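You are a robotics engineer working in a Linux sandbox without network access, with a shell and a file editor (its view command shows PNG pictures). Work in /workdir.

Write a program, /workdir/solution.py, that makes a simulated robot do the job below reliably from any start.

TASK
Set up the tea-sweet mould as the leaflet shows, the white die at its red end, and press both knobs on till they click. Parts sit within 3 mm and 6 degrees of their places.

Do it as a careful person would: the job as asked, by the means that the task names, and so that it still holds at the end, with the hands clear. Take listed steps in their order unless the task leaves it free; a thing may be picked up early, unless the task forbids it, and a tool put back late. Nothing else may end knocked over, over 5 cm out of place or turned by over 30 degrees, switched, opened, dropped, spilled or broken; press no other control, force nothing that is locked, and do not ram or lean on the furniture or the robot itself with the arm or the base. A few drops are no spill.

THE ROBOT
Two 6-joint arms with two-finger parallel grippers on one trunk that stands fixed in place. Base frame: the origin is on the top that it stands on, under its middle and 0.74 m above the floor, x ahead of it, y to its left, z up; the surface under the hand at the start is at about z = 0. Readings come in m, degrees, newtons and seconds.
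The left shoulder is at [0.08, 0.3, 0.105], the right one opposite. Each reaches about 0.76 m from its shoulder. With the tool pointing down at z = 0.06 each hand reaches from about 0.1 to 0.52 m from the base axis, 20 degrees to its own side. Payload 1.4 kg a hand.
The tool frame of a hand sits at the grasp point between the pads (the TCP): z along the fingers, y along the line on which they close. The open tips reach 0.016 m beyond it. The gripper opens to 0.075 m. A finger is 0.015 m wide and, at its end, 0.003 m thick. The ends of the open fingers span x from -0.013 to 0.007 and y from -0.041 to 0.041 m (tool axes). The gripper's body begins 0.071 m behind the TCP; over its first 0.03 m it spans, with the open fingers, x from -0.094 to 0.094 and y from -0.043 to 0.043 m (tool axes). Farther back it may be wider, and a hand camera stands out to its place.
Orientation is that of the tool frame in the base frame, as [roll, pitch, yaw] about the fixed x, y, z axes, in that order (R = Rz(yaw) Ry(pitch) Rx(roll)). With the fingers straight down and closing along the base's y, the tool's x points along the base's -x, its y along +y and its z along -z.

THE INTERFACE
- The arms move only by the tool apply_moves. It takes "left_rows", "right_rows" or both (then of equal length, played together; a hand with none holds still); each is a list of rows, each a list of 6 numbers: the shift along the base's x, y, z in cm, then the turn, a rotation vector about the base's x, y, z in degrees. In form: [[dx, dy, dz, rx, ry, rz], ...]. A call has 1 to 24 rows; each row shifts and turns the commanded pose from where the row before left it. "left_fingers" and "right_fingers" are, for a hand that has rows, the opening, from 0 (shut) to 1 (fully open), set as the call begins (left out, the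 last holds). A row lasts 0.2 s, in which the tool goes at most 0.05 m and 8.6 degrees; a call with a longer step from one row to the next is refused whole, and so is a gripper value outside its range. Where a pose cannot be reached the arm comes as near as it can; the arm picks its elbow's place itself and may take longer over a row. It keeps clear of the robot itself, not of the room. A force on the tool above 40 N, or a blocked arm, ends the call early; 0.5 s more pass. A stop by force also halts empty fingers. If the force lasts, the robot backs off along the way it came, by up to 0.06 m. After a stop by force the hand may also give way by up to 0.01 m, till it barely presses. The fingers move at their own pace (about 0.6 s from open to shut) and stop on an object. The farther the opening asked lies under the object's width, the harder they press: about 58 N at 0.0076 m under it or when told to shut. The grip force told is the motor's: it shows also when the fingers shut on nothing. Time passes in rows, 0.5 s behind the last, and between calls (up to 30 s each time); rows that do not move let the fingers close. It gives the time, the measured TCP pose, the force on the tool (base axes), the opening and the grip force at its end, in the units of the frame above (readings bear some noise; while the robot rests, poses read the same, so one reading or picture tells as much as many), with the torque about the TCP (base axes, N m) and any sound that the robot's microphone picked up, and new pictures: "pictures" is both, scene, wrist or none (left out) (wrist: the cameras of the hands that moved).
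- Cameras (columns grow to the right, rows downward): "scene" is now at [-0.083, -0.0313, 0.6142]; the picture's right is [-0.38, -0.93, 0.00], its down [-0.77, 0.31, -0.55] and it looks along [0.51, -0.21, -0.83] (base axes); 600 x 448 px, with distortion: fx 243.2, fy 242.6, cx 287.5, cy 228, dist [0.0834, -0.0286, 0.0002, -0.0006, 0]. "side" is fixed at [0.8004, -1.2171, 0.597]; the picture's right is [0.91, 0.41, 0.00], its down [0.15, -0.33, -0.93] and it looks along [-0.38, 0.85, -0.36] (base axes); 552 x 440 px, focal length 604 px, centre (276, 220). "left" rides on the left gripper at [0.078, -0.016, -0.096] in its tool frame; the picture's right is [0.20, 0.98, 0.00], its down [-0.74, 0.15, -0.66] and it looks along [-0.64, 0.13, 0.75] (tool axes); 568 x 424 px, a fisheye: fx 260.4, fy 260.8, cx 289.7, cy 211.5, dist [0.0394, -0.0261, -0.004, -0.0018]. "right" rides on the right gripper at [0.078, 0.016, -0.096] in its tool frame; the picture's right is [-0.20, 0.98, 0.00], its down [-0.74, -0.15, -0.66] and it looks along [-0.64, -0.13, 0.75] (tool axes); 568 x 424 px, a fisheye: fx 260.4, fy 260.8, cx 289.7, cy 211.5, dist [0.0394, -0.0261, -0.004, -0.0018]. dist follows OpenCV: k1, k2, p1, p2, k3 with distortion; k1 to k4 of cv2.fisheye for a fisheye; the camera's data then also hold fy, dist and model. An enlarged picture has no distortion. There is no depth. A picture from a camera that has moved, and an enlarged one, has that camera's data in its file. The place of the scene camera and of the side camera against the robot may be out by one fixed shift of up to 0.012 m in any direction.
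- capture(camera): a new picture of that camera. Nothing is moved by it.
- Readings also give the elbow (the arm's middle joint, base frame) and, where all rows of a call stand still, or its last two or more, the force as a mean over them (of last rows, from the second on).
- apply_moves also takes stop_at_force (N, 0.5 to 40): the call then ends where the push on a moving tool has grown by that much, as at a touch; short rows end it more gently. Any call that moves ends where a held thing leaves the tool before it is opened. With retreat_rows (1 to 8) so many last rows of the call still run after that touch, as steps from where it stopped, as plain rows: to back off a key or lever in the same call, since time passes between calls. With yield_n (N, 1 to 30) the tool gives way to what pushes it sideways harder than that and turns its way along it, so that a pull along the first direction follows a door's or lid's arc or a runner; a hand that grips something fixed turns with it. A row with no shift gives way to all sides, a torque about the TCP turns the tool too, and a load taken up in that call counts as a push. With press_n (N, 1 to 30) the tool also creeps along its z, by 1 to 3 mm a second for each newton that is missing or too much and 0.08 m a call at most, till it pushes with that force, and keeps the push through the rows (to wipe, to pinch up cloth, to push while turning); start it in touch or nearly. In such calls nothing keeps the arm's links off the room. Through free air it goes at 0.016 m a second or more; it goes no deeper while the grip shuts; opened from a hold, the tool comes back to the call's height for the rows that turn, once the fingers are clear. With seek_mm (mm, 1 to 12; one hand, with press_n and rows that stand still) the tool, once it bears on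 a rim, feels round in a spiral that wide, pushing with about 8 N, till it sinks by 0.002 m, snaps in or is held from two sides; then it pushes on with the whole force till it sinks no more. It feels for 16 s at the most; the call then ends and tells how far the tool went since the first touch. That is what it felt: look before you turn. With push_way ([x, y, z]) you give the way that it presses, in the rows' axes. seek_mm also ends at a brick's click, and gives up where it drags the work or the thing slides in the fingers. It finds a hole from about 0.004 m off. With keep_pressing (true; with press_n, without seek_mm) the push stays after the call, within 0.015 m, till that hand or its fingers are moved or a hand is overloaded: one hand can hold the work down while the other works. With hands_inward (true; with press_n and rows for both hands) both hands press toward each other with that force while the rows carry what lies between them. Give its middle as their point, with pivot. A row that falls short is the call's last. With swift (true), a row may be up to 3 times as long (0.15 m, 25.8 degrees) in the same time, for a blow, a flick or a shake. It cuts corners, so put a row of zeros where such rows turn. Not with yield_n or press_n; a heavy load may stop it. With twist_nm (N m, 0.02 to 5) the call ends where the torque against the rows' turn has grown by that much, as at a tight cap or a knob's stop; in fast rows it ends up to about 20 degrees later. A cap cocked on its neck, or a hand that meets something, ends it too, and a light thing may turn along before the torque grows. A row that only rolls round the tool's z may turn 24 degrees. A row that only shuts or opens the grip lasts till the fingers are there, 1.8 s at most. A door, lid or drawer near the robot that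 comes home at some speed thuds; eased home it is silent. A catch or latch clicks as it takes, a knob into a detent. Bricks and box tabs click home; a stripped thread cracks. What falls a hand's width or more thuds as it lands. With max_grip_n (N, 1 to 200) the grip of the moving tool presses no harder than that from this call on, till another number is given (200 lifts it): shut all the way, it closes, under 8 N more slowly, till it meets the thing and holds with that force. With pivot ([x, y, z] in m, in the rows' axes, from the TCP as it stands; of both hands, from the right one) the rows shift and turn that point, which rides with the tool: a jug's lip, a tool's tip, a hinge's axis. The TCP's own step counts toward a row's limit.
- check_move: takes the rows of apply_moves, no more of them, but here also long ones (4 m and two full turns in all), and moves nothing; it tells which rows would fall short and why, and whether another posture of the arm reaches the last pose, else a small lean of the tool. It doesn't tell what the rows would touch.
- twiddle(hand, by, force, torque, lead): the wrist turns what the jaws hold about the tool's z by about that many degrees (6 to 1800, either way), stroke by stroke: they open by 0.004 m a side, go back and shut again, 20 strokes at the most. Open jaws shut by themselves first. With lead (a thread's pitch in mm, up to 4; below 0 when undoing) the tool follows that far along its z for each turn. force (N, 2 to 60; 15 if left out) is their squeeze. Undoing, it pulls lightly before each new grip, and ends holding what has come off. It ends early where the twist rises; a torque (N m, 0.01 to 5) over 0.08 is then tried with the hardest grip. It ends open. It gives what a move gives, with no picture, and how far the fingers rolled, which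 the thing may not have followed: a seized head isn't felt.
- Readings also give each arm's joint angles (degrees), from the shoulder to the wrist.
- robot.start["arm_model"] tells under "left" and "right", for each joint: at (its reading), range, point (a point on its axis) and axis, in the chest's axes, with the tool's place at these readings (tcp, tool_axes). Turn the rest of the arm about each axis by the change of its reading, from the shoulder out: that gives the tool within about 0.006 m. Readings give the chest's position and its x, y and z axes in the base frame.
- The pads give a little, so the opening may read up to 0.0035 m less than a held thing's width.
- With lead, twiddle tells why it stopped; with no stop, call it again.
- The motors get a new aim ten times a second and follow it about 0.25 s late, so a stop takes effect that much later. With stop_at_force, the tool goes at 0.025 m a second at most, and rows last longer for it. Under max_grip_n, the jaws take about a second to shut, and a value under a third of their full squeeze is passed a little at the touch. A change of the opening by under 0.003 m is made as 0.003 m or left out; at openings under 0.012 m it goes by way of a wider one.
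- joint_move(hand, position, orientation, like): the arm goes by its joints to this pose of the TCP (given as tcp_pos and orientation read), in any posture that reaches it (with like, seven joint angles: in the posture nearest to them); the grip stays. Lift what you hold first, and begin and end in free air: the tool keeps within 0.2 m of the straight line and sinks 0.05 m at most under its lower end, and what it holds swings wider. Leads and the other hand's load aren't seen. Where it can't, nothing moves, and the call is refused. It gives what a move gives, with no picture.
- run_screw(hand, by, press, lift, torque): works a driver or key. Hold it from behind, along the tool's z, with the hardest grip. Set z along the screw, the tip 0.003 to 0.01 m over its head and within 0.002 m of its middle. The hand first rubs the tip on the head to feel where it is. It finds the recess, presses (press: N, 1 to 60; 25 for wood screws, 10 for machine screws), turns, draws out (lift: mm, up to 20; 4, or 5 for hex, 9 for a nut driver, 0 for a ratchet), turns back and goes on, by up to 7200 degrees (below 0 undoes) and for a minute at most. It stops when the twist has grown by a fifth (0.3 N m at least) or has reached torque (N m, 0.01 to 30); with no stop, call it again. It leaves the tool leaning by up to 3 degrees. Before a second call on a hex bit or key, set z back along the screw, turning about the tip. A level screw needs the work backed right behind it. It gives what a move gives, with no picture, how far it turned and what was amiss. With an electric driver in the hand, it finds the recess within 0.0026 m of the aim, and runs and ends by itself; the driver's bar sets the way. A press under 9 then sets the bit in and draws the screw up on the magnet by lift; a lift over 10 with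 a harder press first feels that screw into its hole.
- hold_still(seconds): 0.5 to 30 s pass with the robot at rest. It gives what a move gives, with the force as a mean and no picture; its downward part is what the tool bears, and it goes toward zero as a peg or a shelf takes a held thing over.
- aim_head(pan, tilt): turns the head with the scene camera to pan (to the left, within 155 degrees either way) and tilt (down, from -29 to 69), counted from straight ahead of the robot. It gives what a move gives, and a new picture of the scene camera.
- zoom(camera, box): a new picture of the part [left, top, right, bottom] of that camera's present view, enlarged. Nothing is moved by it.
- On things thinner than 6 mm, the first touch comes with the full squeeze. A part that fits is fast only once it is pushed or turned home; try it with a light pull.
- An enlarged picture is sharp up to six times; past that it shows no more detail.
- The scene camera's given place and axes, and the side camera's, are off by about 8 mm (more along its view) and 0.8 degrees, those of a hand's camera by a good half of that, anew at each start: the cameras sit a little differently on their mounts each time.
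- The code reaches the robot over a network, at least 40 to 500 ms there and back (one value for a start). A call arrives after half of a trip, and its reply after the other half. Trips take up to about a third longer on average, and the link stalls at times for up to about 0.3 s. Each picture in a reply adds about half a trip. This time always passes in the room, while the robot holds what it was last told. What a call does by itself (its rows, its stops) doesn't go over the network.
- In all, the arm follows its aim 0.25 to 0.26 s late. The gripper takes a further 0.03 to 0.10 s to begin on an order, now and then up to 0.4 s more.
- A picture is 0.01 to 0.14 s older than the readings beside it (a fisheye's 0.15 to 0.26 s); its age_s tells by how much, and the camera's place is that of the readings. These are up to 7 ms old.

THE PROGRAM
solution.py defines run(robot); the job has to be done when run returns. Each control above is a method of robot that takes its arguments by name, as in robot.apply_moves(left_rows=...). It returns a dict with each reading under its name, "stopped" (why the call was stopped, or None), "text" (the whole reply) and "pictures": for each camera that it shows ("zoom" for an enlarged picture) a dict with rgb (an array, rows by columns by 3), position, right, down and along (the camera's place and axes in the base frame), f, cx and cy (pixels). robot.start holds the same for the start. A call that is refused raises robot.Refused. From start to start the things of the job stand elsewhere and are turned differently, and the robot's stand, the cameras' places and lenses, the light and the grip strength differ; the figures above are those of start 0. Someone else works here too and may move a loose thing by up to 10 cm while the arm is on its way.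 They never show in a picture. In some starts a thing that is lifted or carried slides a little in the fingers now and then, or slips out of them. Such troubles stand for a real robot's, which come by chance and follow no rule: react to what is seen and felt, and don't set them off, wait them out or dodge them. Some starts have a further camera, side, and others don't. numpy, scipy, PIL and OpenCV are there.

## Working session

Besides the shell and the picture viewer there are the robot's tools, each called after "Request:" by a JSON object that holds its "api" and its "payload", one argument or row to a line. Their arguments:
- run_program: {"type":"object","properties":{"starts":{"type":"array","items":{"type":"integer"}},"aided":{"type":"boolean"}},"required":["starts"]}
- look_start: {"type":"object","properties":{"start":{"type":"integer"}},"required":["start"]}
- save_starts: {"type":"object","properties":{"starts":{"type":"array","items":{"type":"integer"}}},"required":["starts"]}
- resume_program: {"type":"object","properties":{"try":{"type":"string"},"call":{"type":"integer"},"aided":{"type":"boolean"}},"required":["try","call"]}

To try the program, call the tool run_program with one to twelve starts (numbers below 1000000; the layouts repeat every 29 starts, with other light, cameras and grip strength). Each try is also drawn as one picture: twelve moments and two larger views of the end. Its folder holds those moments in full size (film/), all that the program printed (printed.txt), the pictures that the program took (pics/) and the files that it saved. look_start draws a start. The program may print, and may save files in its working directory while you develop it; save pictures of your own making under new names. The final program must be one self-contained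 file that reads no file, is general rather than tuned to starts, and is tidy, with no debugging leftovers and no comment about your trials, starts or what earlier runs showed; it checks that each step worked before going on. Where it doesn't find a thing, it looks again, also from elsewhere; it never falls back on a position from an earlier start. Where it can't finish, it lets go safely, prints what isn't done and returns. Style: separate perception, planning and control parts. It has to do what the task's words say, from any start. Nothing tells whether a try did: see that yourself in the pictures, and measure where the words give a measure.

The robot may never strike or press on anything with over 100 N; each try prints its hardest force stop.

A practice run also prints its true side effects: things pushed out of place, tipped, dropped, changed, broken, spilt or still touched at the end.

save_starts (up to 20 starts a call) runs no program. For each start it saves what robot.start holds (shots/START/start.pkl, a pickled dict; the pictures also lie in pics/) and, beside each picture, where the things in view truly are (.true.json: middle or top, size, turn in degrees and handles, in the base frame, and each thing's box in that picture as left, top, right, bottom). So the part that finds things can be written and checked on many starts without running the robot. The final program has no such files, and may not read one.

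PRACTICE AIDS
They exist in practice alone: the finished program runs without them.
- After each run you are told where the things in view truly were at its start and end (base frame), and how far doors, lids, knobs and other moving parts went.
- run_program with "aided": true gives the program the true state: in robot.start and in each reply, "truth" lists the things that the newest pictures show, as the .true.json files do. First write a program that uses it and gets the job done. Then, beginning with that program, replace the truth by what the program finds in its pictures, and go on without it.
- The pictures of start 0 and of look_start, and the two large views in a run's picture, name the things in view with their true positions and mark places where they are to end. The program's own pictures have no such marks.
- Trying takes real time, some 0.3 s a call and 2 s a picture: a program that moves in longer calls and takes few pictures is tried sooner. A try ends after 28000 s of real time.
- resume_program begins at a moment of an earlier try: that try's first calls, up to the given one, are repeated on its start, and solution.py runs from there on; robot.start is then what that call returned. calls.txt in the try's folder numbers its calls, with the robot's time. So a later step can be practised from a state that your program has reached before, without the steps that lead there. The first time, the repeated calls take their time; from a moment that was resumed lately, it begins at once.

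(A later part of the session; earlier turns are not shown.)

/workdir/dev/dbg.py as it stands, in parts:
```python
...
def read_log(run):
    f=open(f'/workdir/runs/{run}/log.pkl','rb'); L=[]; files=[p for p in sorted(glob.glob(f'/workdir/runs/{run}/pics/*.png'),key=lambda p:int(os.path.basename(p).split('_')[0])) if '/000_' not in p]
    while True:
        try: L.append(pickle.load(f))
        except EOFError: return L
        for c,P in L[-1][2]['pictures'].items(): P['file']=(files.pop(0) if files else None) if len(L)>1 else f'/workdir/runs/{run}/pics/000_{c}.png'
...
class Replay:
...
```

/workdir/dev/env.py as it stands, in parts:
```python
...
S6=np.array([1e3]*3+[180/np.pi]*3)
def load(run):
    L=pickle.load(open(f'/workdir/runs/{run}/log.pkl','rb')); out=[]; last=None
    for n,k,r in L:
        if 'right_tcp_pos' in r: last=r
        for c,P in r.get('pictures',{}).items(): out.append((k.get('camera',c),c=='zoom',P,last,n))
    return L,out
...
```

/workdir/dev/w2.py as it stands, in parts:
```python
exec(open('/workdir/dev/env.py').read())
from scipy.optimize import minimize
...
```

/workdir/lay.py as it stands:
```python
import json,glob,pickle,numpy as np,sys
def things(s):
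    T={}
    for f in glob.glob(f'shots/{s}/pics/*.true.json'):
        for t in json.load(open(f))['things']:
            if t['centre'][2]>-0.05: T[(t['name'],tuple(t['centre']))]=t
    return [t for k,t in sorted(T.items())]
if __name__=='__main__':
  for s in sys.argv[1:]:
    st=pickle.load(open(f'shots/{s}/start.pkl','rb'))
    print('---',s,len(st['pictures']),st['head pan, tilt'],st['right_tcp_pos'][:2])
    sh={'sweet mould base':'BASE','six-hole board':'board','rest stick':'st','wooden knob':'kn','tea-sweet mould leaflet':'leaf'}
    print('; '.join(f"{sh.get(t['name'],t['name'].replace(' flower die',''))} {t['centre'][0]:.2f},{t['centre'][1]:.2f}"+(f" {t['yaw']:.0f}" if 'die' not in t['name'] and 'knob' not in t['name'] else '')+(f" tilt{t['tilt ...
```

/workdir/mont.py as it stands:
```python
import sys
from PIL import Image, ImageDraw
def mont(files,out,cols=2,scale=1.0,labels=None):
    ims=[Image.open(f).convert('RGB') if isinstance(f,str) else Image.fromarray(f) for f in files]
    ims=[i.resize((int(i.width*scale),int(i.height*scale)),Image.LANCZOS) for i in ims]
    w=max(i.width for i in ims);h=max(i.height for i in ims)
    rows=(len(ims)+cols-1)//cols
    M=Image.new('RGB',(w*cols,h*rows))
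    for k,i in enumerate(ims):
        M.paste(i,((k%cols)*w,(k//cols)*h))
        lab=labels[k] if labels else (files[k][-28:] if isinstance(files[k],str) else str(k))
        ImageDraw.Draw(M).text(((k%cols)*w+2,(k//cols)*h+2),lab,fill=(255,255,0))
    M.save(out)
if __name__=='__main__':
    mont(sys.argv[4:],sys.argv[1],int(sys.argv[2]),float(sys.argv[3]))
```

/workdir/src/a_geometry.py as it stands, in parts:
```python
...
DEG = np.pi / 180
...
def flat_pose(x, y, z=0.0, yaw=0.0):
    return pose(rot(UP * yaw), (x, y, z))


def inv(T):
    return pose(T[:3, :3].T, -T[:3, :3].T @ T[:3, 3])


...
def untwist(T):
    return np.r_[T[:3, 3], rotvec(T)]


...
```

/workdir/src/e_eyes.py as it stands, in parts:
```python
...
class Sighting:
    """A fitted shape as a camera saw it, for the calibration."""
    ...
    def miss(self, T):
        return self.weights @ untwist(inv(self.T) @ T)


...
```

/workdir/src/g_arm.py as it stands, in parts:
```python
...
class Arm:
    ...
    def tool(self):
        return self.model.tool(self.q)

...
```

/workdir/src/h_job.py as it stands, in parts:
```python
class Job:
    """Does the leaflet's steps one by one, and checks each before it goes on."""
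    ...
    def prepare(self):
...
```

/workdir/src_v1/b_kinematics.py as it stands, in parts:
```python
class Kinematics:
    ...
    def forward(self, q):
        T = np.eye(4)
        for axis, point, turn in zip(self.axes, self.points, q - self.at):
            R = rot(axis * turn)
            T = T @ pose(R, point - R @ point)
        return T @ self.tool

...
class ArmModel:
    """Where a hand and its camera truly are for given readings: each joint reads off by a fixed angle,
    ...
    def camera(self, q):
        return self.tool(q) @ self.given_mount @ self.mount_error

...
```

View /workdir/v/a.png

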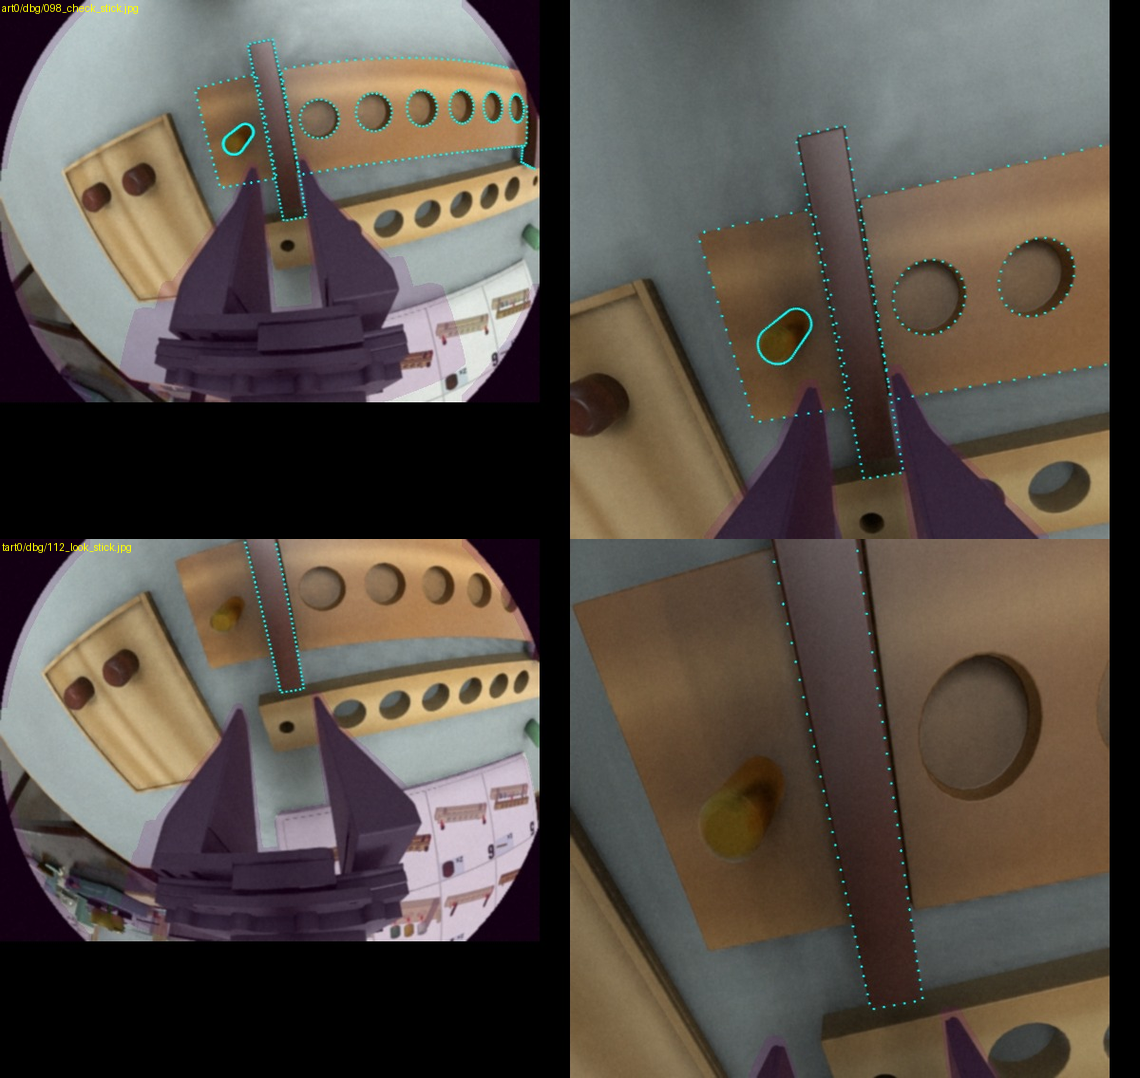

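```bash
cd /workdir; cat > dev/w5.py <<'E'
exec(open('/workdir/dev/env.py').read())
import os
from lay import things
DATA=pickle.load(open('dev/cal.pkl','rb')) if os.path.exists('dev/cal.pkl') else {}
_cal=calibrate
def dbg(*a,**k): pass
for run_ in sys.argv[1:]:
    def calibrate(model,moulds,fingers,guess,spread):
        DATA[run_,model.hand]=dict(moulds=[(s.q,s.T,s.weights) for s in moulds],fingers=[(s.q,s.T,s.weights) for s in fingers],guess=guess,spread=spread); return _cal(model,moulds,fingers,guess,spread)
    try: Job(Replay(run_)).prepare()
    except BaseException as e: print(repr(e))
pickle.dump(DATA,open('dev/cal.pkl','wb'))
E
python dev/w5.py 012_start0 012_start41 012_start32
cat > dev/w6.py <<'E'
exec(open('/workdir/dev/env.py').read())
from lay import things
DATA=pickle.load(open('dev/cal.pkl','rb'))
for (run_,hand),d in DATA.items():
    s=int(run_.split('start')[1])%29; t=[t for t in things(s) if 'base' in t['name']][0]; M=flat_pose(*t['centre'][:2],0,t['yaw']*DEG)
    m=ArmModel(read_log(run_)[0][2],hand); mo=[Sighting(*x) for x in d['moulds']]; fi=[Sighting(*x) for x in d['fingers']]
    for name,g,sp in (('free',d['guess'],(.02,.02,2*DEG)),('true',M,(.0005,.0005,.4*DEG))):
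        T=calibrate(m,mo,fi,g,np.array(sp))
        res=np.array([untwist(inv(m.camera(x.q)@x.T)@T)*S6 for x in mo]); chi=sum((x.miss(inv(m.camera(x.q))@T)**2).sum() for x in mo)
        err=np.array([m.tool(x.q)[:3,3]-m.kinematics.forward(x.q)[:3,3] for x in mo])*1000
        print(run_,hand,name,'off',np.degrees(m.offsets),'mould',(T[:2,3]-M[:2,3])*1000,'chi',round(chi),'rms',res.std(0),'tcp err',err.mean(0),'guess',(d['guess'][:2,3]-M[:2,3]).round(3)*1000)
E
python dev/w6.py
```

```text
012_start0 right free off [ 0.3  -0.21  0.11  2.19  0.69 -1.09] mould [-7.25 -1.13] chi 29 rms [0.88 1.15 0.8  0.11 0.2  0.21] tcp err [-7.81 -4.59 -0.51] guess [-0. 17.]
012_start0 right true off [-0.3   0.52 -0.52  1.95  0.59 -1.3 ] mould [-1.4  -0.75] chi 62 rms [2.12 1.5  0.52 0.09 0.26 0.21] tcp err [-3.41 -5.16 -0.54] guess [-0. 17.]
012_start0 left free off [ 0.16  1.15 -1.71 -1.52 -0.18 -1.37] mould [13.08 -3.62] chi 32 rms [1.11 1.69 0.58 0.12 0.14 0.15] tcp err [  7.03 -10.31   1.95] guess [-7. -1.]
012_start0 left true off [ 1.24 -0.62  0.51 -1.65 -0.03 -0.6 ] mould [ 0.36 -0.45] chi 58 rms [1.17 1.72 1.85 0.13 0.17 0.14] tcp err [-4.21 -7.82  2.43] guess [-7. -1.]
012_start41 right free off [ 0.16 -0.06  0.38  2.35  1.11 -2.38] mould [-9.26 -3.78] chi 30 rms [1.03 0.84 0.8  0.12 0.19 0.24] tcp err [-7.19 -8.73 -2.09] guess [-1. 12.]
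012_start41 right true off [-0.33  1.52 -1.29  2.33  1.02 -2.94] mould [-0.98 -0.87] chi 81 rms [2.58 0.54 1.68 0.14 0.21 0.24] tcp err [ 0.22 -6.95 -1.73] guess [-1. 12.]
012_start41 left free off [ 0.12  0.99 -1.26 -0.37 -0.1   1.84] mould [ 5.65 -5.88] chi 19 rms [1.08 0.43 0.91 0.19 0.09 0.16] tcp err [ 2.74 -6.87 -0.02] guess [-9. -4.]
012_start41 left true off [ 0.24 -0.54  0.83 -0.66 -0.09  2.15] mould [ 0.21 -0.4 ] chi 34 rms [0.99 1.1  1.47 0.19 0.09 0.18] tcp err [-2.32 -1.94  0.13] guess [-9. -4.]
012_start32 right free off [ 0.11 -0.53 -0.06 -4.   -0.13  5.17] mould [18.6   1.97] chi 29 rms [0.4  1.22 0.61 0.28 0.25 0.17] tcp err [12.22 10.13  5.46] guess [3. 2.]
012_start32 right true off [ 1.26 -3.01  2.75 -4.15 -0.18  5.02] mould [4.31 3.04] chi 146 rms [3.61 1.31 2.39 0.29 0.22 0.16] tcp err [-0.55 10.56  5.13] guess [3. 2.]
012_start32 left free off [ 0.27 -0.09 -0.85 -3.25  1.28  1.02] mould [20.92 -1.07] chi 28 rms [0.62 1.6  0.8  0.2  0.11 0.15] tcp err [  8.4  -12.94   7.54] guess [19.  2.]
012_start32 left true off [ 2.02 -1.96  1.5  -3.37  1.32  0.89] mould [ 1.74 -1.85] chi 84 rms [1.07 1.59 2.48 0.16 0.15 0.15] tcp err [ -7.03 -11.86   9.28] guess [19.  2.]
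```

```bash
cd /workdir; ls; wc -l src/*.py
```

```text
build.py
dev
lay.py
mont.py
pics
runs
shots
solution.py
src
src_v1
start0
v
   96 src/a_geometry.py
   87 src/b_kinematics.py
  347 src/c_shapes.py
  267 src/d_vision.py
  375 src/e_eyes.py
  232 src/f_planner.py
  118 src/g_arm.py
  273 src/h_job.py
 1795 total
```

```bash
cd /workdir; cat src/a_geometry.py src/b_kinematics.py src/c_shapes.py
```

```text
import itertools
from dataclasses import dataclass

import cv2
import numpy as np
from scipy.optimize import least_squares
from scipy.spatial import ConvexHull

# =====================================================================================================
# Geometry (metres and radians; a pose is a 4 x 4 matrix)
# =====================================================================================================

MM = 0.001
DEG = np.pi / 180
X, Y, UP = np.eye(3)


def unit(v):
    v = np.asarray(v, float)
    return v / np.maximum(np.linalg.norm(v, axis=-1, keepdims=True), 1e-12)


def rot(vector):
    return cv2.Rodrigues(np.asarray(vector, float))[0]


def rotvec(R):
    return cv2.Rodrigues(np.ascontiguousarray(R[:3, :3]))[0].ravel()


def pose(R=None, p=(0, 0, 0)):
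    T = np.eye(4)
    if R is not None:
        T[:3, :3] = R
    T[:3, 3] = p
    return T


def flat_pose(x, y, z=0.0, yaw=0.0):
    return pose(rot(UP * yaw), (x, y, z))


def inv(T):
    return pose(T[:3, :3].T, -T[:3, :3].T @ T[:3, 3])


def apply(T, points):
    return np.asarray(points, float) @ T[:3, :3].T + T[:3, 3]


def twist(xi):
    """The pose for a shift xi[:3] and a rotation vector xi[3:]."""
    return pose(rot(xi[3:]), xi[:3])


def untwist(T):
    return np.r_[T[:3, 3], rotvec(T)]


def shifted(T, shift):
    return pose(T[:3, :3], T[:3, 3] + shift)


def gap(A, B):
    """The distance between the origins of two poses."""
    return np.linalg.norm(A[:3, 3] - B[:3, 3])


def alike(A, B, distance, angle):
    return gap(A, B) < distance and np.linalg.norm(rotvec(inv(A) @ B)) < angle


def levelled(T):
    return flat_pose(T[0, 3], T[1, 3], 0, yaw_of(T))


def camera_pose(picture):
    return pose(rot(rotvec(np.array([picture["right"], picture["down"], picture["along"]]).T)), picture["position"])


def yaw_of(T):
    return np.arctan2(T[1, 0], T[0, 0])


def wrap(angle, period=2 * np.pi):
    return (angle + period / 2) % period - period / 2


def from_euler(degrees):
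    roll, pitch, yaw = np.radians(degrees)
    return rot(UP * yaw) @ rot(Y * pitch) @ rot(X * roll)


def to_euler(R):
    return np.degrees([np.arctan2(R[2, 1], R[2, 2]), np.arcsin(np.clip(-R[2, 0], -1, 1)), yaw_of(R)])


class Kinematics:
    """One arm: a yaw joint, three parallel pitch joints, a sideways wrist joint and a roll joint."""

    JOINTS = [0, 1, 3, 4, 5, 6]

    def __init__(self, model, chest):
        self.at = np.radians(model["at"])[self.JOINTS]
        self.limits = np.radians(model["range"])[self.JOINTS]
        self.points = apply(chest, np.array(model["point"])[self.JOINTS])
        self.axes = unit(np.array(model["axis"])[self.JOINTS] @ chest[:3, :3].T)
        self.tool = chest @ pose(rot(rotvec(np.array(model["tool_axes"]).T)), model["tcp"])
        self.foot = self.points[0] * (1, 1, 0)
        self.out = unit(np.cross(self.axes[1], UP))
        # The wrist point is where the last two axes cross.
        wrist = self.points[5] + self.axes[5] * ((self.points[4] - self.points[5]) @ self.axes[5])
        self.wrist_in_tool = apply(inv(self.tool), wrist)
        chain = [self._in_plane(p - self.foot, self.out) for p in (*self.points[1:4], wrist)]
        self.shoulder = chain[0]
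        self.links = np.diff(chain)
        straight = self.at[2] - np.angle(self.links[1] / self.links[0])
        self.limits[2, 0] = straight + 12 * DEG

    @staticmethod
    def _in_plane(v, out):
        """A vector of the arm's plane as a complex number whose angle grows with the pitch joints."""
        return complex(v[2], v @ out)

    def forward(self, q):
        T = np.eye(4)
        for axis, point, turn in zip(self.axes, self.points, q - self.at):
            R = rot(axis * turn)
            T = T @ pose(R, point - R @ point)
        return T @ self.tool

    def inverse(self, T, bend=0.0):
        """The elbow-up joint angles for a tool pose, or for the nearest that leaves the elbow bent by `bend`."""
        wrist = apply(T, self.wrist_in_tool) - self.foot
        out = unit(wrist * (1, 1, 0))
        swing = np.arctan2(np.cross(self.out, out)[2], self.out @ out)
        R = rot(-UP * swing) @ T[:3, :3] @ self.tool[:3, :3].T
        pitch_axis, side_axis, roll_axis = self.axes[3:]
        roll_now = R @ roll_axis
        side = np.arcsin(np.clip(roll_now @ pitch_axis, -1, 1)) - np.arcsin(roll_axis @ pitch_axis)
        side *= np.sign(np.cross(side_axis, roll_axis) @ pitch_axis)
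        pitch = np.angle(self._in_plane(roll_now, self.out) / self._in_plane(roll_axis, self.out))
        roll = rotvec(rot(-side_axis * side) @ rot(-pitch_axis * pitch) @ R) @ roll_axis
        span = self._in_plane(wrist, out) - self.links[2] * np.exp(1j * pitch) - self.shoulder
        upper, fore = abs(self.links[:2])
        span *= min(1, abs(upper + fore * np.exp(1j * bend)) / abs(span))
        cosine = (abs(span) ** 2 + upper ** 2 - fore ** 2) / (2 * upper * abs(span))
        elbow = span / abs(span) * upper * np.exp(-1j * np.arccos(np.clip(cosine, -1, 1)))
        first, second = np.angle(elbow / self.links[0]), np.angle((span - elbow) / self.links[1])
        return wrap(self.at + (swing * self.axes[0][2], first, second - first, pitch - second, side, roll))

    def slack(self, q):
        """How far each joint is from its nearer limit."""
        return np.minimum(q - self.limits[:, 0], self.limits[:, 1] - q)


class ArmModel:
    """Where a hand and its camera truly are for given readings: each joint reads off by a fixed angle,
    and the arm and its camera sit a little off their given places."""

    def __init__(self, start, hand):
        self.hand = hand
        self.kinematics = Kinematics(start["arm_model"][hand], pose(np.array(start["chest axes"]).T, start["chest position"]))
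        self.given_mount = inv(self.read_pose(start)) @ camera_pose(start["pictures"][hand])
        self.offsets = np.zeros(6)
        self.mount_error = np.eye(4)
        self.stand = np.eye(4)

    def read_pose(self, reply):
        return pose(from_euler(reply[self.hand + "_orientation"]), reply[self.hand + "_tcp_pos"])

    def tool(self, q):
        return self.stand @ self.kinematics.forward(q + self.offsets)

    def camera(self, q):
        return self.tool(q) @ self.given_mount @ self.mount_error

    def joints(self, T):
        return self.kinematics.inverse(inv(self.stand) @ T) - self.offsets

    def nearest_joints(self, T):
        q = self.kinematics.inverse(inv(self.stand) @ T, 16 * DEG) - self.offsets
        return np.clip(q, *(self.kinematics.limits + (DEG, -DEG)).T)

class Box:
    def __init__(self, size, centre=(0, 0, 0)):
        self.half, self.centre = np.array(size) * MM / 2, np.array(centre) * MM
        self.vertices = self.centre + self.half * list(itertools.product((-1, 1), repeat=3))

    def distance(self, points):
        d = abs(points - self.centre) - self.half
        return np.linalg.norm(np.maximum(d, 0), axis=-1) + np.minimum(d.max(-1), 0)


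class Cylinder:
    """An upright turned body, from (radius, height) pairs. Distances are to the plain cylinder around it."""

    def __init__(self, *profile):
        radii, heights = np.array(profile).T * MM
        self.half, self.centre = np.array((radii.max(), np.ptp(heights) / 2)), UP * (heights.max() + heights.min()) / 2
        self.vertices = np.vstack([circle((0, 0, z), radius, 48)[0] for radius, z in profile])

    def distance(self, points):
        p = points - self.centre
        d = np.stack([np.hypot(p[..., 0], p[..., 1]), abs(p[..., 2])], -1) - self.half
        return np.linalg.norm(np.maximum(d, 0), axis=-1) + np.minimum(d.max(-1), 0)


class Hull:
    def __init__(self, vertices):
        self.vertices = np.array(vertices) * MM
        self.planes = ConvexHull(self.vertices).equations

    def distance(self, points):
        return (points @ self.planes[:, :3].T + self.planes[:, 3]).max(-1)


def line(a, b, count):
    """Points and tangents of a straight edge that is given in mm."""
    a, b = np.array(a) * MM, np.array(b) * MM
    return a + (np.arange(count)[:, None] + 0.5) / count * (b - a), np.tile(unit(b - a), (count, 1))


def circle(centre, radius, count):
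    """Points and tangents of a level rim that is given in mm."""
    a = (np.arange(count) + 0.5) / count * 2 * np.pi
    return (centre + radius * np.c_[np.cos(a), np.sin(a), 0 * a]) * MM, np.c_[-np.sin(a), np.cos(a), 0 * a]


def joined(edges):
    return tuple(map(np.vstack, zip(*edges)))


def outline(vertices, eye, count):
    """Points and tangents along the silhouette of a convex body, clockwise as the eye sees it."""
    rays = vertices - eye
    along = unit(unit(rays).mean(0))
    right = unit(np.cross(along, X if abs(along[0]) < 0.9 else Y))
    flat = rays @ np.c_[right, np.cross(along, right)] / np.maximum(rays @ along, 1e-3)[:, None]
    ring = cv2.convexHull((flat * 1000).astype(np.float32), returnPoints=False).ravel()
    corners = vertices[np.r_[ring, ring[0]]]
    run = np.r_[0, np.cumsum(np.linalg.norm(np.diff(unit(corners - eye), axis=0), axis=1))]
    at = (np.arange(count) + 0.5) / count * run[-1]
    points = np.stack([np.interp(at, run, column) for column in corners.T], -1)
    return points, unit(np.diff(corners, axis=0)[np.searchsorted(run, at) - 1])


def skin(vertices, spacing):
    """Points that cover the surface of a convex body."""
    points = []
    for corners in vertices[ConvexHull(vertices).simplices]:
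        n = int(np.ptp(corners, axis=0).max() / spacing * 2) + 1
        points.append(np.array([(i, j, n - i - j) for i in range(n + 1) for j in range(n + 1 - i)]) @ corners / n)
    points = np.vstack([vertices] + points)
    return points[np.unique(np.round(points / spacing), axis=0, return_index=True)[1]]


# =====================================================================================================
# The parts, as the leaflet shows them, and the hand (sizes in mm)
# =====================================================================================================

DIE_ORDER = ("white", "yellow", "green", "pink", "blue", "black")
SOCKETS = (-105, -63, -21, 21, 63, 105)
GROOVES = (-135, 135)
PEGS = (-160, 160)
MOULD_TOP, SOCKET_DEPTH, GROOVE_DEPTH, PEG_TOP = 28, 11, 6, 76
TRAY_FLOOR = 7 * MM
ON_SIDE = rot(X * np.pi / 2)


class Kind:
    """A convex part with its origin in its middle. It may rest in any of the attitudes `rests`."""

    solid_colour = True

    def __init__(self, name, colour, solid, rests=(np.eye(3),)):
        self.name, self.colour, self.solid, self.rests = name, colour, solid, rests
        self.round = isinstance(solid, Cylinder)
        self.width = np.ptp(solid.vertices[:, 1])
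        self.skin = skin(solid.vertices, max(7 * MM, self.width / 6))
        self.turns = [flat_pose(0, 0, 0, yaw) for yaw in np.radians(np.arange(0, 360, 15 if self.round else 180))]

    def depth(self, R):
        """How far the part reaches below its origin in this attitude."""
        return -(self.solid.vertices @ R[2, :3]).min()

    def edges(self, eye):
        return outline(self.solid.vertices, eye, 90)

    def probes(self, eye):
        """Points that show the part's colour, and points just beside it that do not."""
        points, tangents = outline(self.solid.vertices, eye, 28)
        outward = unit(np.cross(tangents, points - eye))
        return np.vstack([points - outward * 3 * MM, points[::2] * 0.4]), points + outward * 4 * MM


class Die(Kind):
    """A flower die. Its flower is on its upper face, which has a sharp rim."""

    FACE = 18.85

    def __init__(self, colour):
        solid = Cylinder((13, -self.FACE), (14, 1.4 - self.FACE), (14, self.FACE - 2.8), (12, self.FACE))
        super().__init__(colour + " die", colour, solid, (np.eye(3), ON_SIDE))

    def edges(self, eye):
        points, tangents = circle((0, 0, self.FACE), 12, 44)
        near = (points[:, :2] @ unit(eye[:2]) > 2 * MM) & (eye[2] > (self.FACE + 8) * MM)
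        return joined([super().edges(eye), (points[near], tangents[near])])


class Plank(Kind):
    """A long piece of wood that is known by its top face and the holes in it."""

    solid_colour = False

    def __init__(self, name, colour, solid, holes):
        super().__init__(name, colour, solid)
        self.holes = holes
        self.x, self.y = solid.half[:2] / MM
        self.bottom, self.top = solid.vertices[[0, -1], 2] / MM

    def long_edges(self, y):
        return [line((-self.x, y, self.top), (self.x, y, self.top), 56)]

    def edge_list(self, eye):
        x, y = self.x, self.y
        edges = [circle((at, 0, self.top), radius, int(12 + radius)) for at, radius in self.holes]
        for s in (-1, 1):
            edges += self.long_edges(s * y) + [line((s * x, -y, self.top), (s * x, y, self.top), 14)]
            if s * eye[1] > (y + 25) * MM:
                edges.append(line((-x, s * y, self.bottom), (x, s * y, self.bottom), 36))
            if s * eye[0] > (x + 25) * MM:
                edges.append(line((s * x, -y, self.bottom), (s * x, y, self.bottom), 10))
        return edges

    def edges(self, eye):
        return joined(self.edge_list(eye))

    def probes(self, eye):
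        x, y = self.x - 18, self.y - 6
        inside = [line((-x, s * y, self.top), (x, s * y, self.top), 16)[0] for s in (-1, 1)]
        points, tangents = outline(self.solid.vertices, eye, 48)
        return np.vstack(inside), points + unit(np.cross(tangents, points - eye)) * 7 * MM


class Mould(Plank):
    """The base. Its origin is on the table, and its red end is at -x."""

    def __init__(self):
        super().__init__("mould", "mould wood", Box((380.3, 79.8, 25.2), (0, 0, MOULD_TOP - 12.6)),
                         [(at, 14.36) for at in SOCKETS])

    def long_edges(self, y):
        spans = ((-self.x, -144, 8), (-126, 126, 40), (144, self.x, 8))
        return [line((a, y, self.top), (b, y, self.top), count) for a, b, count in spans]

    def edge_list(self, eye):
        across = [at + side for at in GROOVES for side in (-8.8, 8.8)] + [15.7 - self.x]
        return super().edge_list(eye) + [line((x, -self.y, self.top), (x, self.y, self.top), 14) for x in across]


class Leaflet(Kind):
    """The leaflet on its stand. Its origin is the middle of its lower edge, and it leans towards +y."""

    FACE = np.array([(-210, 0, 1), (210, 0, 1), (210, 149, 264), (-210, 149, 264)])

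    def __init__(self):
        super().__init__("leaflet", "white", Hull([*self.FACE, (-210, 193, 0), (210, 193, 0)]))

    def edges(self, eye):
        return outline(self.FACE * MM, eye, 120)

    def probes(self, eye):
        middle = self.FACE.mean(0) * MM
        rim = self.edges(eye)[0][::2] - middle
        return middle + np.vstack([rim * 0.92, rim[::3] * 0.5]), middle + rim * 1.08


MOULD = Mould()
LEAFLET = Leaflet()
PEG = Kind("peg", "brass", Cylinder((6, MOULD_TOP), (6, PEG_TOP - 3), (4, PEG_TOP)))
BOARD = Plank("board", "light wood", Box((356, 54, 20)), [(at, 15.2) for at in SOCKETS] + [(at, 6.5) for at in PEGS])
STICK = Kind("stick", "rosewood", Box((120, 16, 22)), (np.eye(3), ON_SIDE))
KNOB = Kind("knob", "rosewood", Cylinder((13, -13), (13, 8.5), (10.85, 11.3), (9.15, 13)), (np.eye(3), ON_SIDE))
DIES = [Die(colour) for colour in DIE_ORDER]


class Group:
    """Pieces, each a kind and its pose, as one shape. They hide each other, and `screens` hide them too."""

    solid_colour = False
    SIGHT = np.array([1.5, 3, 5, 8, 12, 17, 23, 30, 38, 47, 58, 70, 85]) * MM

    def __init__(self, pieces, screens=()):
        self.pieces, self.screens = pieces, screens
        self.known = []

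    def edges(self, eye):
        for near, edges in self.known:
            if np.linalg.norm(near - eye) < 4 * MM:
                return edges
        self.known.append((eye, joined(self.free_edges(piece, eye) for piece in self.pieces)))
        return self.known[-1][1]

    def free_edges(self, piece, eye):
        kind, T = piece
        points, tangents = kind.edges(apply(inv(T), eye))
        points, tangents = apply(T, points), tangents @ T[:3, :3].T
        for other in (*self.pieces, *self.screens):
            if other is not piece:
                sight = points[:, None] + unit(eye - points)[:, None] * self.SIGHT[:, None]
                free = (other[0].solid.distance(apply(inv(other[1]), sight)) > 0.4 * MM + 0.03 * self.SIGHT).all(1)
                points, tangents = points[free], tangents[free]
        return points, tangents


MAX_OPENING = 75 * MM


class Hand:
    """The gripper at a given opening, in the tool frame."""

    solid_colour = False
    TIP = np.array([(7, 0, 16), (-5.5, 0, 16), (7, 2.6, 16), (-5.5, 2.6, 16),
                    (7, 0, -12), (7, 7, -12), (-29, 0, -12), (-29, 7, -12)]) * MM
    ROOT = np.array([(7, 0, -12), (7, 7, -12), (-29, 0, -12), (-29, 7, -12), (-54, 1, -39), (-54, 19, -39),
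                     (7, 2, -52), (7, 25, -52), (-54, 2, -52), (-54, 25, -52)]) * MM
    SLIDE = Box((102, 28, 19), (-43, 14, -61.5)).vertices
    PALM = Box((102, 96, 26), (-43, 0, -76)).vertices
    MOTOR = Cylinder((32, -188), (32, -88)).vertices - X * 44.5 * MM
    CAMERA = Box((30, 56, 30), (91, 0, -108)).vertices
    BRACKET = Box((90, 40, 24), (35, 0, -116)).vertices
    RIDGES = (((6.1, 2.2, 14), (6.1, 6.3, -9)), ((6.3, 7.5, -14), (6.4, 15.8, -34)),
              ((-5.5, -0.6, 14), (-27.2, 0.1, -10)), ((-30.5, 0.4, -14), (-46.9, 1.6, -32)))
    FINGER_SKIN = np.vstack([skin(TIP, 4 * MM), skin(ROOT, 7 * MM), skin(SLIDE, 16 * MM)])
    BODY_SKIN = np.vstack([skin(body, 16 * MM) for body in (PALM, MOTOR, CAMERA, BRACKET)])

    def __init__(self, opening):
        self.opening = opening

    def on_side(self, points, side):
        return (points + Y * self.opening / 2) * (1, side, 1)

    def bodies(self, sides=(-1, 1)):
        """The convex pieces that the hand's camera sees, with the fingers on these sides."""
        return ([self.on_side(piece, side) for piece in (self.TIP, self.ROOT) for side in sides]
                + [self.on_side(self.SLIDE, side) for side in (-1, 1)] + [self.PALM])

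    def skin(self):
        return np.vstack([self.on_side(self.FINGER_SKIN, side) for side in (-1, 1)] + [self.BODY_SKIN])

    def edges(self, eye):
        points, tangents = joined(line(a, b, 11) for a, b in self.RIDGES)
        return np.vstack([self.on_side(points, side) for side in (-1, 1)]), np.vstack([tangents * (1, -1, 1), tangents])


@dataclass
class Step:
    kind: Kind
    seat: np.ndarray    # the part's final pose in the mould's frame
    entry: float        # how far above its seat it first meets its hole or peg
    title: str


def leaflet_steps():
    def step(kind, along, bottom, entry, title, yaw=0.0):
        return Step(kind, flat_pose(along * MM, 0, bottom * MM + kind.depth(np.eye(3)), yaw), entry * MM, title)

    ends = ("red", "plain")
    board = MOULD_TOP - GROOVE_DEPTH + 22
    return ([step(STICK, at, MOULD_TOP - GROOVE_DEPTH, GROOVE_DEPTH, f"rest stick at the {end} end", np.pi / 2)
             for at, end in zip(GROOVES, ends)]
            + [step(die, at, MOULD_TOP - SOCKET_DEPTH, SOCKET_DEPTH, die.name) for die, at in zip(DIES, SOCKETS)]
            + [step(BOARD, 0, board, PEG_TOP - board, "six-hole board")]
            + [step(KNOB, at, board + 20, PEG_TOP - board - 20, f"knob at the {end} end") for at, end in zip(PEGS, ends)])


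@dataclass(eq=False)
class Part:
    kind: Kind
    T: np.ndarray = None        # where it was last seen; None while it is in a hand or lost
    seat: np.ndarray = None     # its pose in the mould's frame, once it is there

    def bodies(self):
        return [] if self.T is None else [apply(self.T, self.kind.solid.vertices)]


@dataclass
class Load:
    part: Part
    hold: np.ndarray            # the tool's pose in the part's frame


class Mishap(Exception):
    """Something did not go as planned."""


class World:
    """What is known of the table."""

    def __init__(self, steps):
        self.mould = self.leaflet = None
        self.parts = [Part(step.kind) for step in steps]

    def move_mould(self, T):
        self.mould = levelled(T)
        for part in self.parts:
            if part.seat is not None:
                part.T = self.mould @ part.seat

    def assembly(self):
        """The mould with all that sits in it, in the mould's frame."""
        return Group([(MOULD, np.eye(4))] + [(PEG, flat_pose(at * MM, 0)) for at in PEGS]
                     + [(part.kind, part.seat) for part in self.parts if part.seat is not None])

    def floors(self):
        """The heights of the table, the mould and, once it is on, the board."""
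        return [0.0, MOULD_TOP * MM] + [part.T[2, 3] + BOARD.top * MM for part in self.seated(BOARD)]

    def floor_at(self, points):
        x, y = abs(apply(inv(self.mould), points).T[:2] / MM)
        level = sum((x < plank.x) & (y < plank.y) for plank in (MOULD, BOARD)[:len(self.floors()) - 1])
        return np.array(self.floors())[level]

    def seated(self, kind):
        return [part for part in self.parts if part.seat is not None and part.kind is kind]

    def loose(self, kind=None):
        return [part for part in self.parts if part.seat is None and kind in (None, part.kind)]
```

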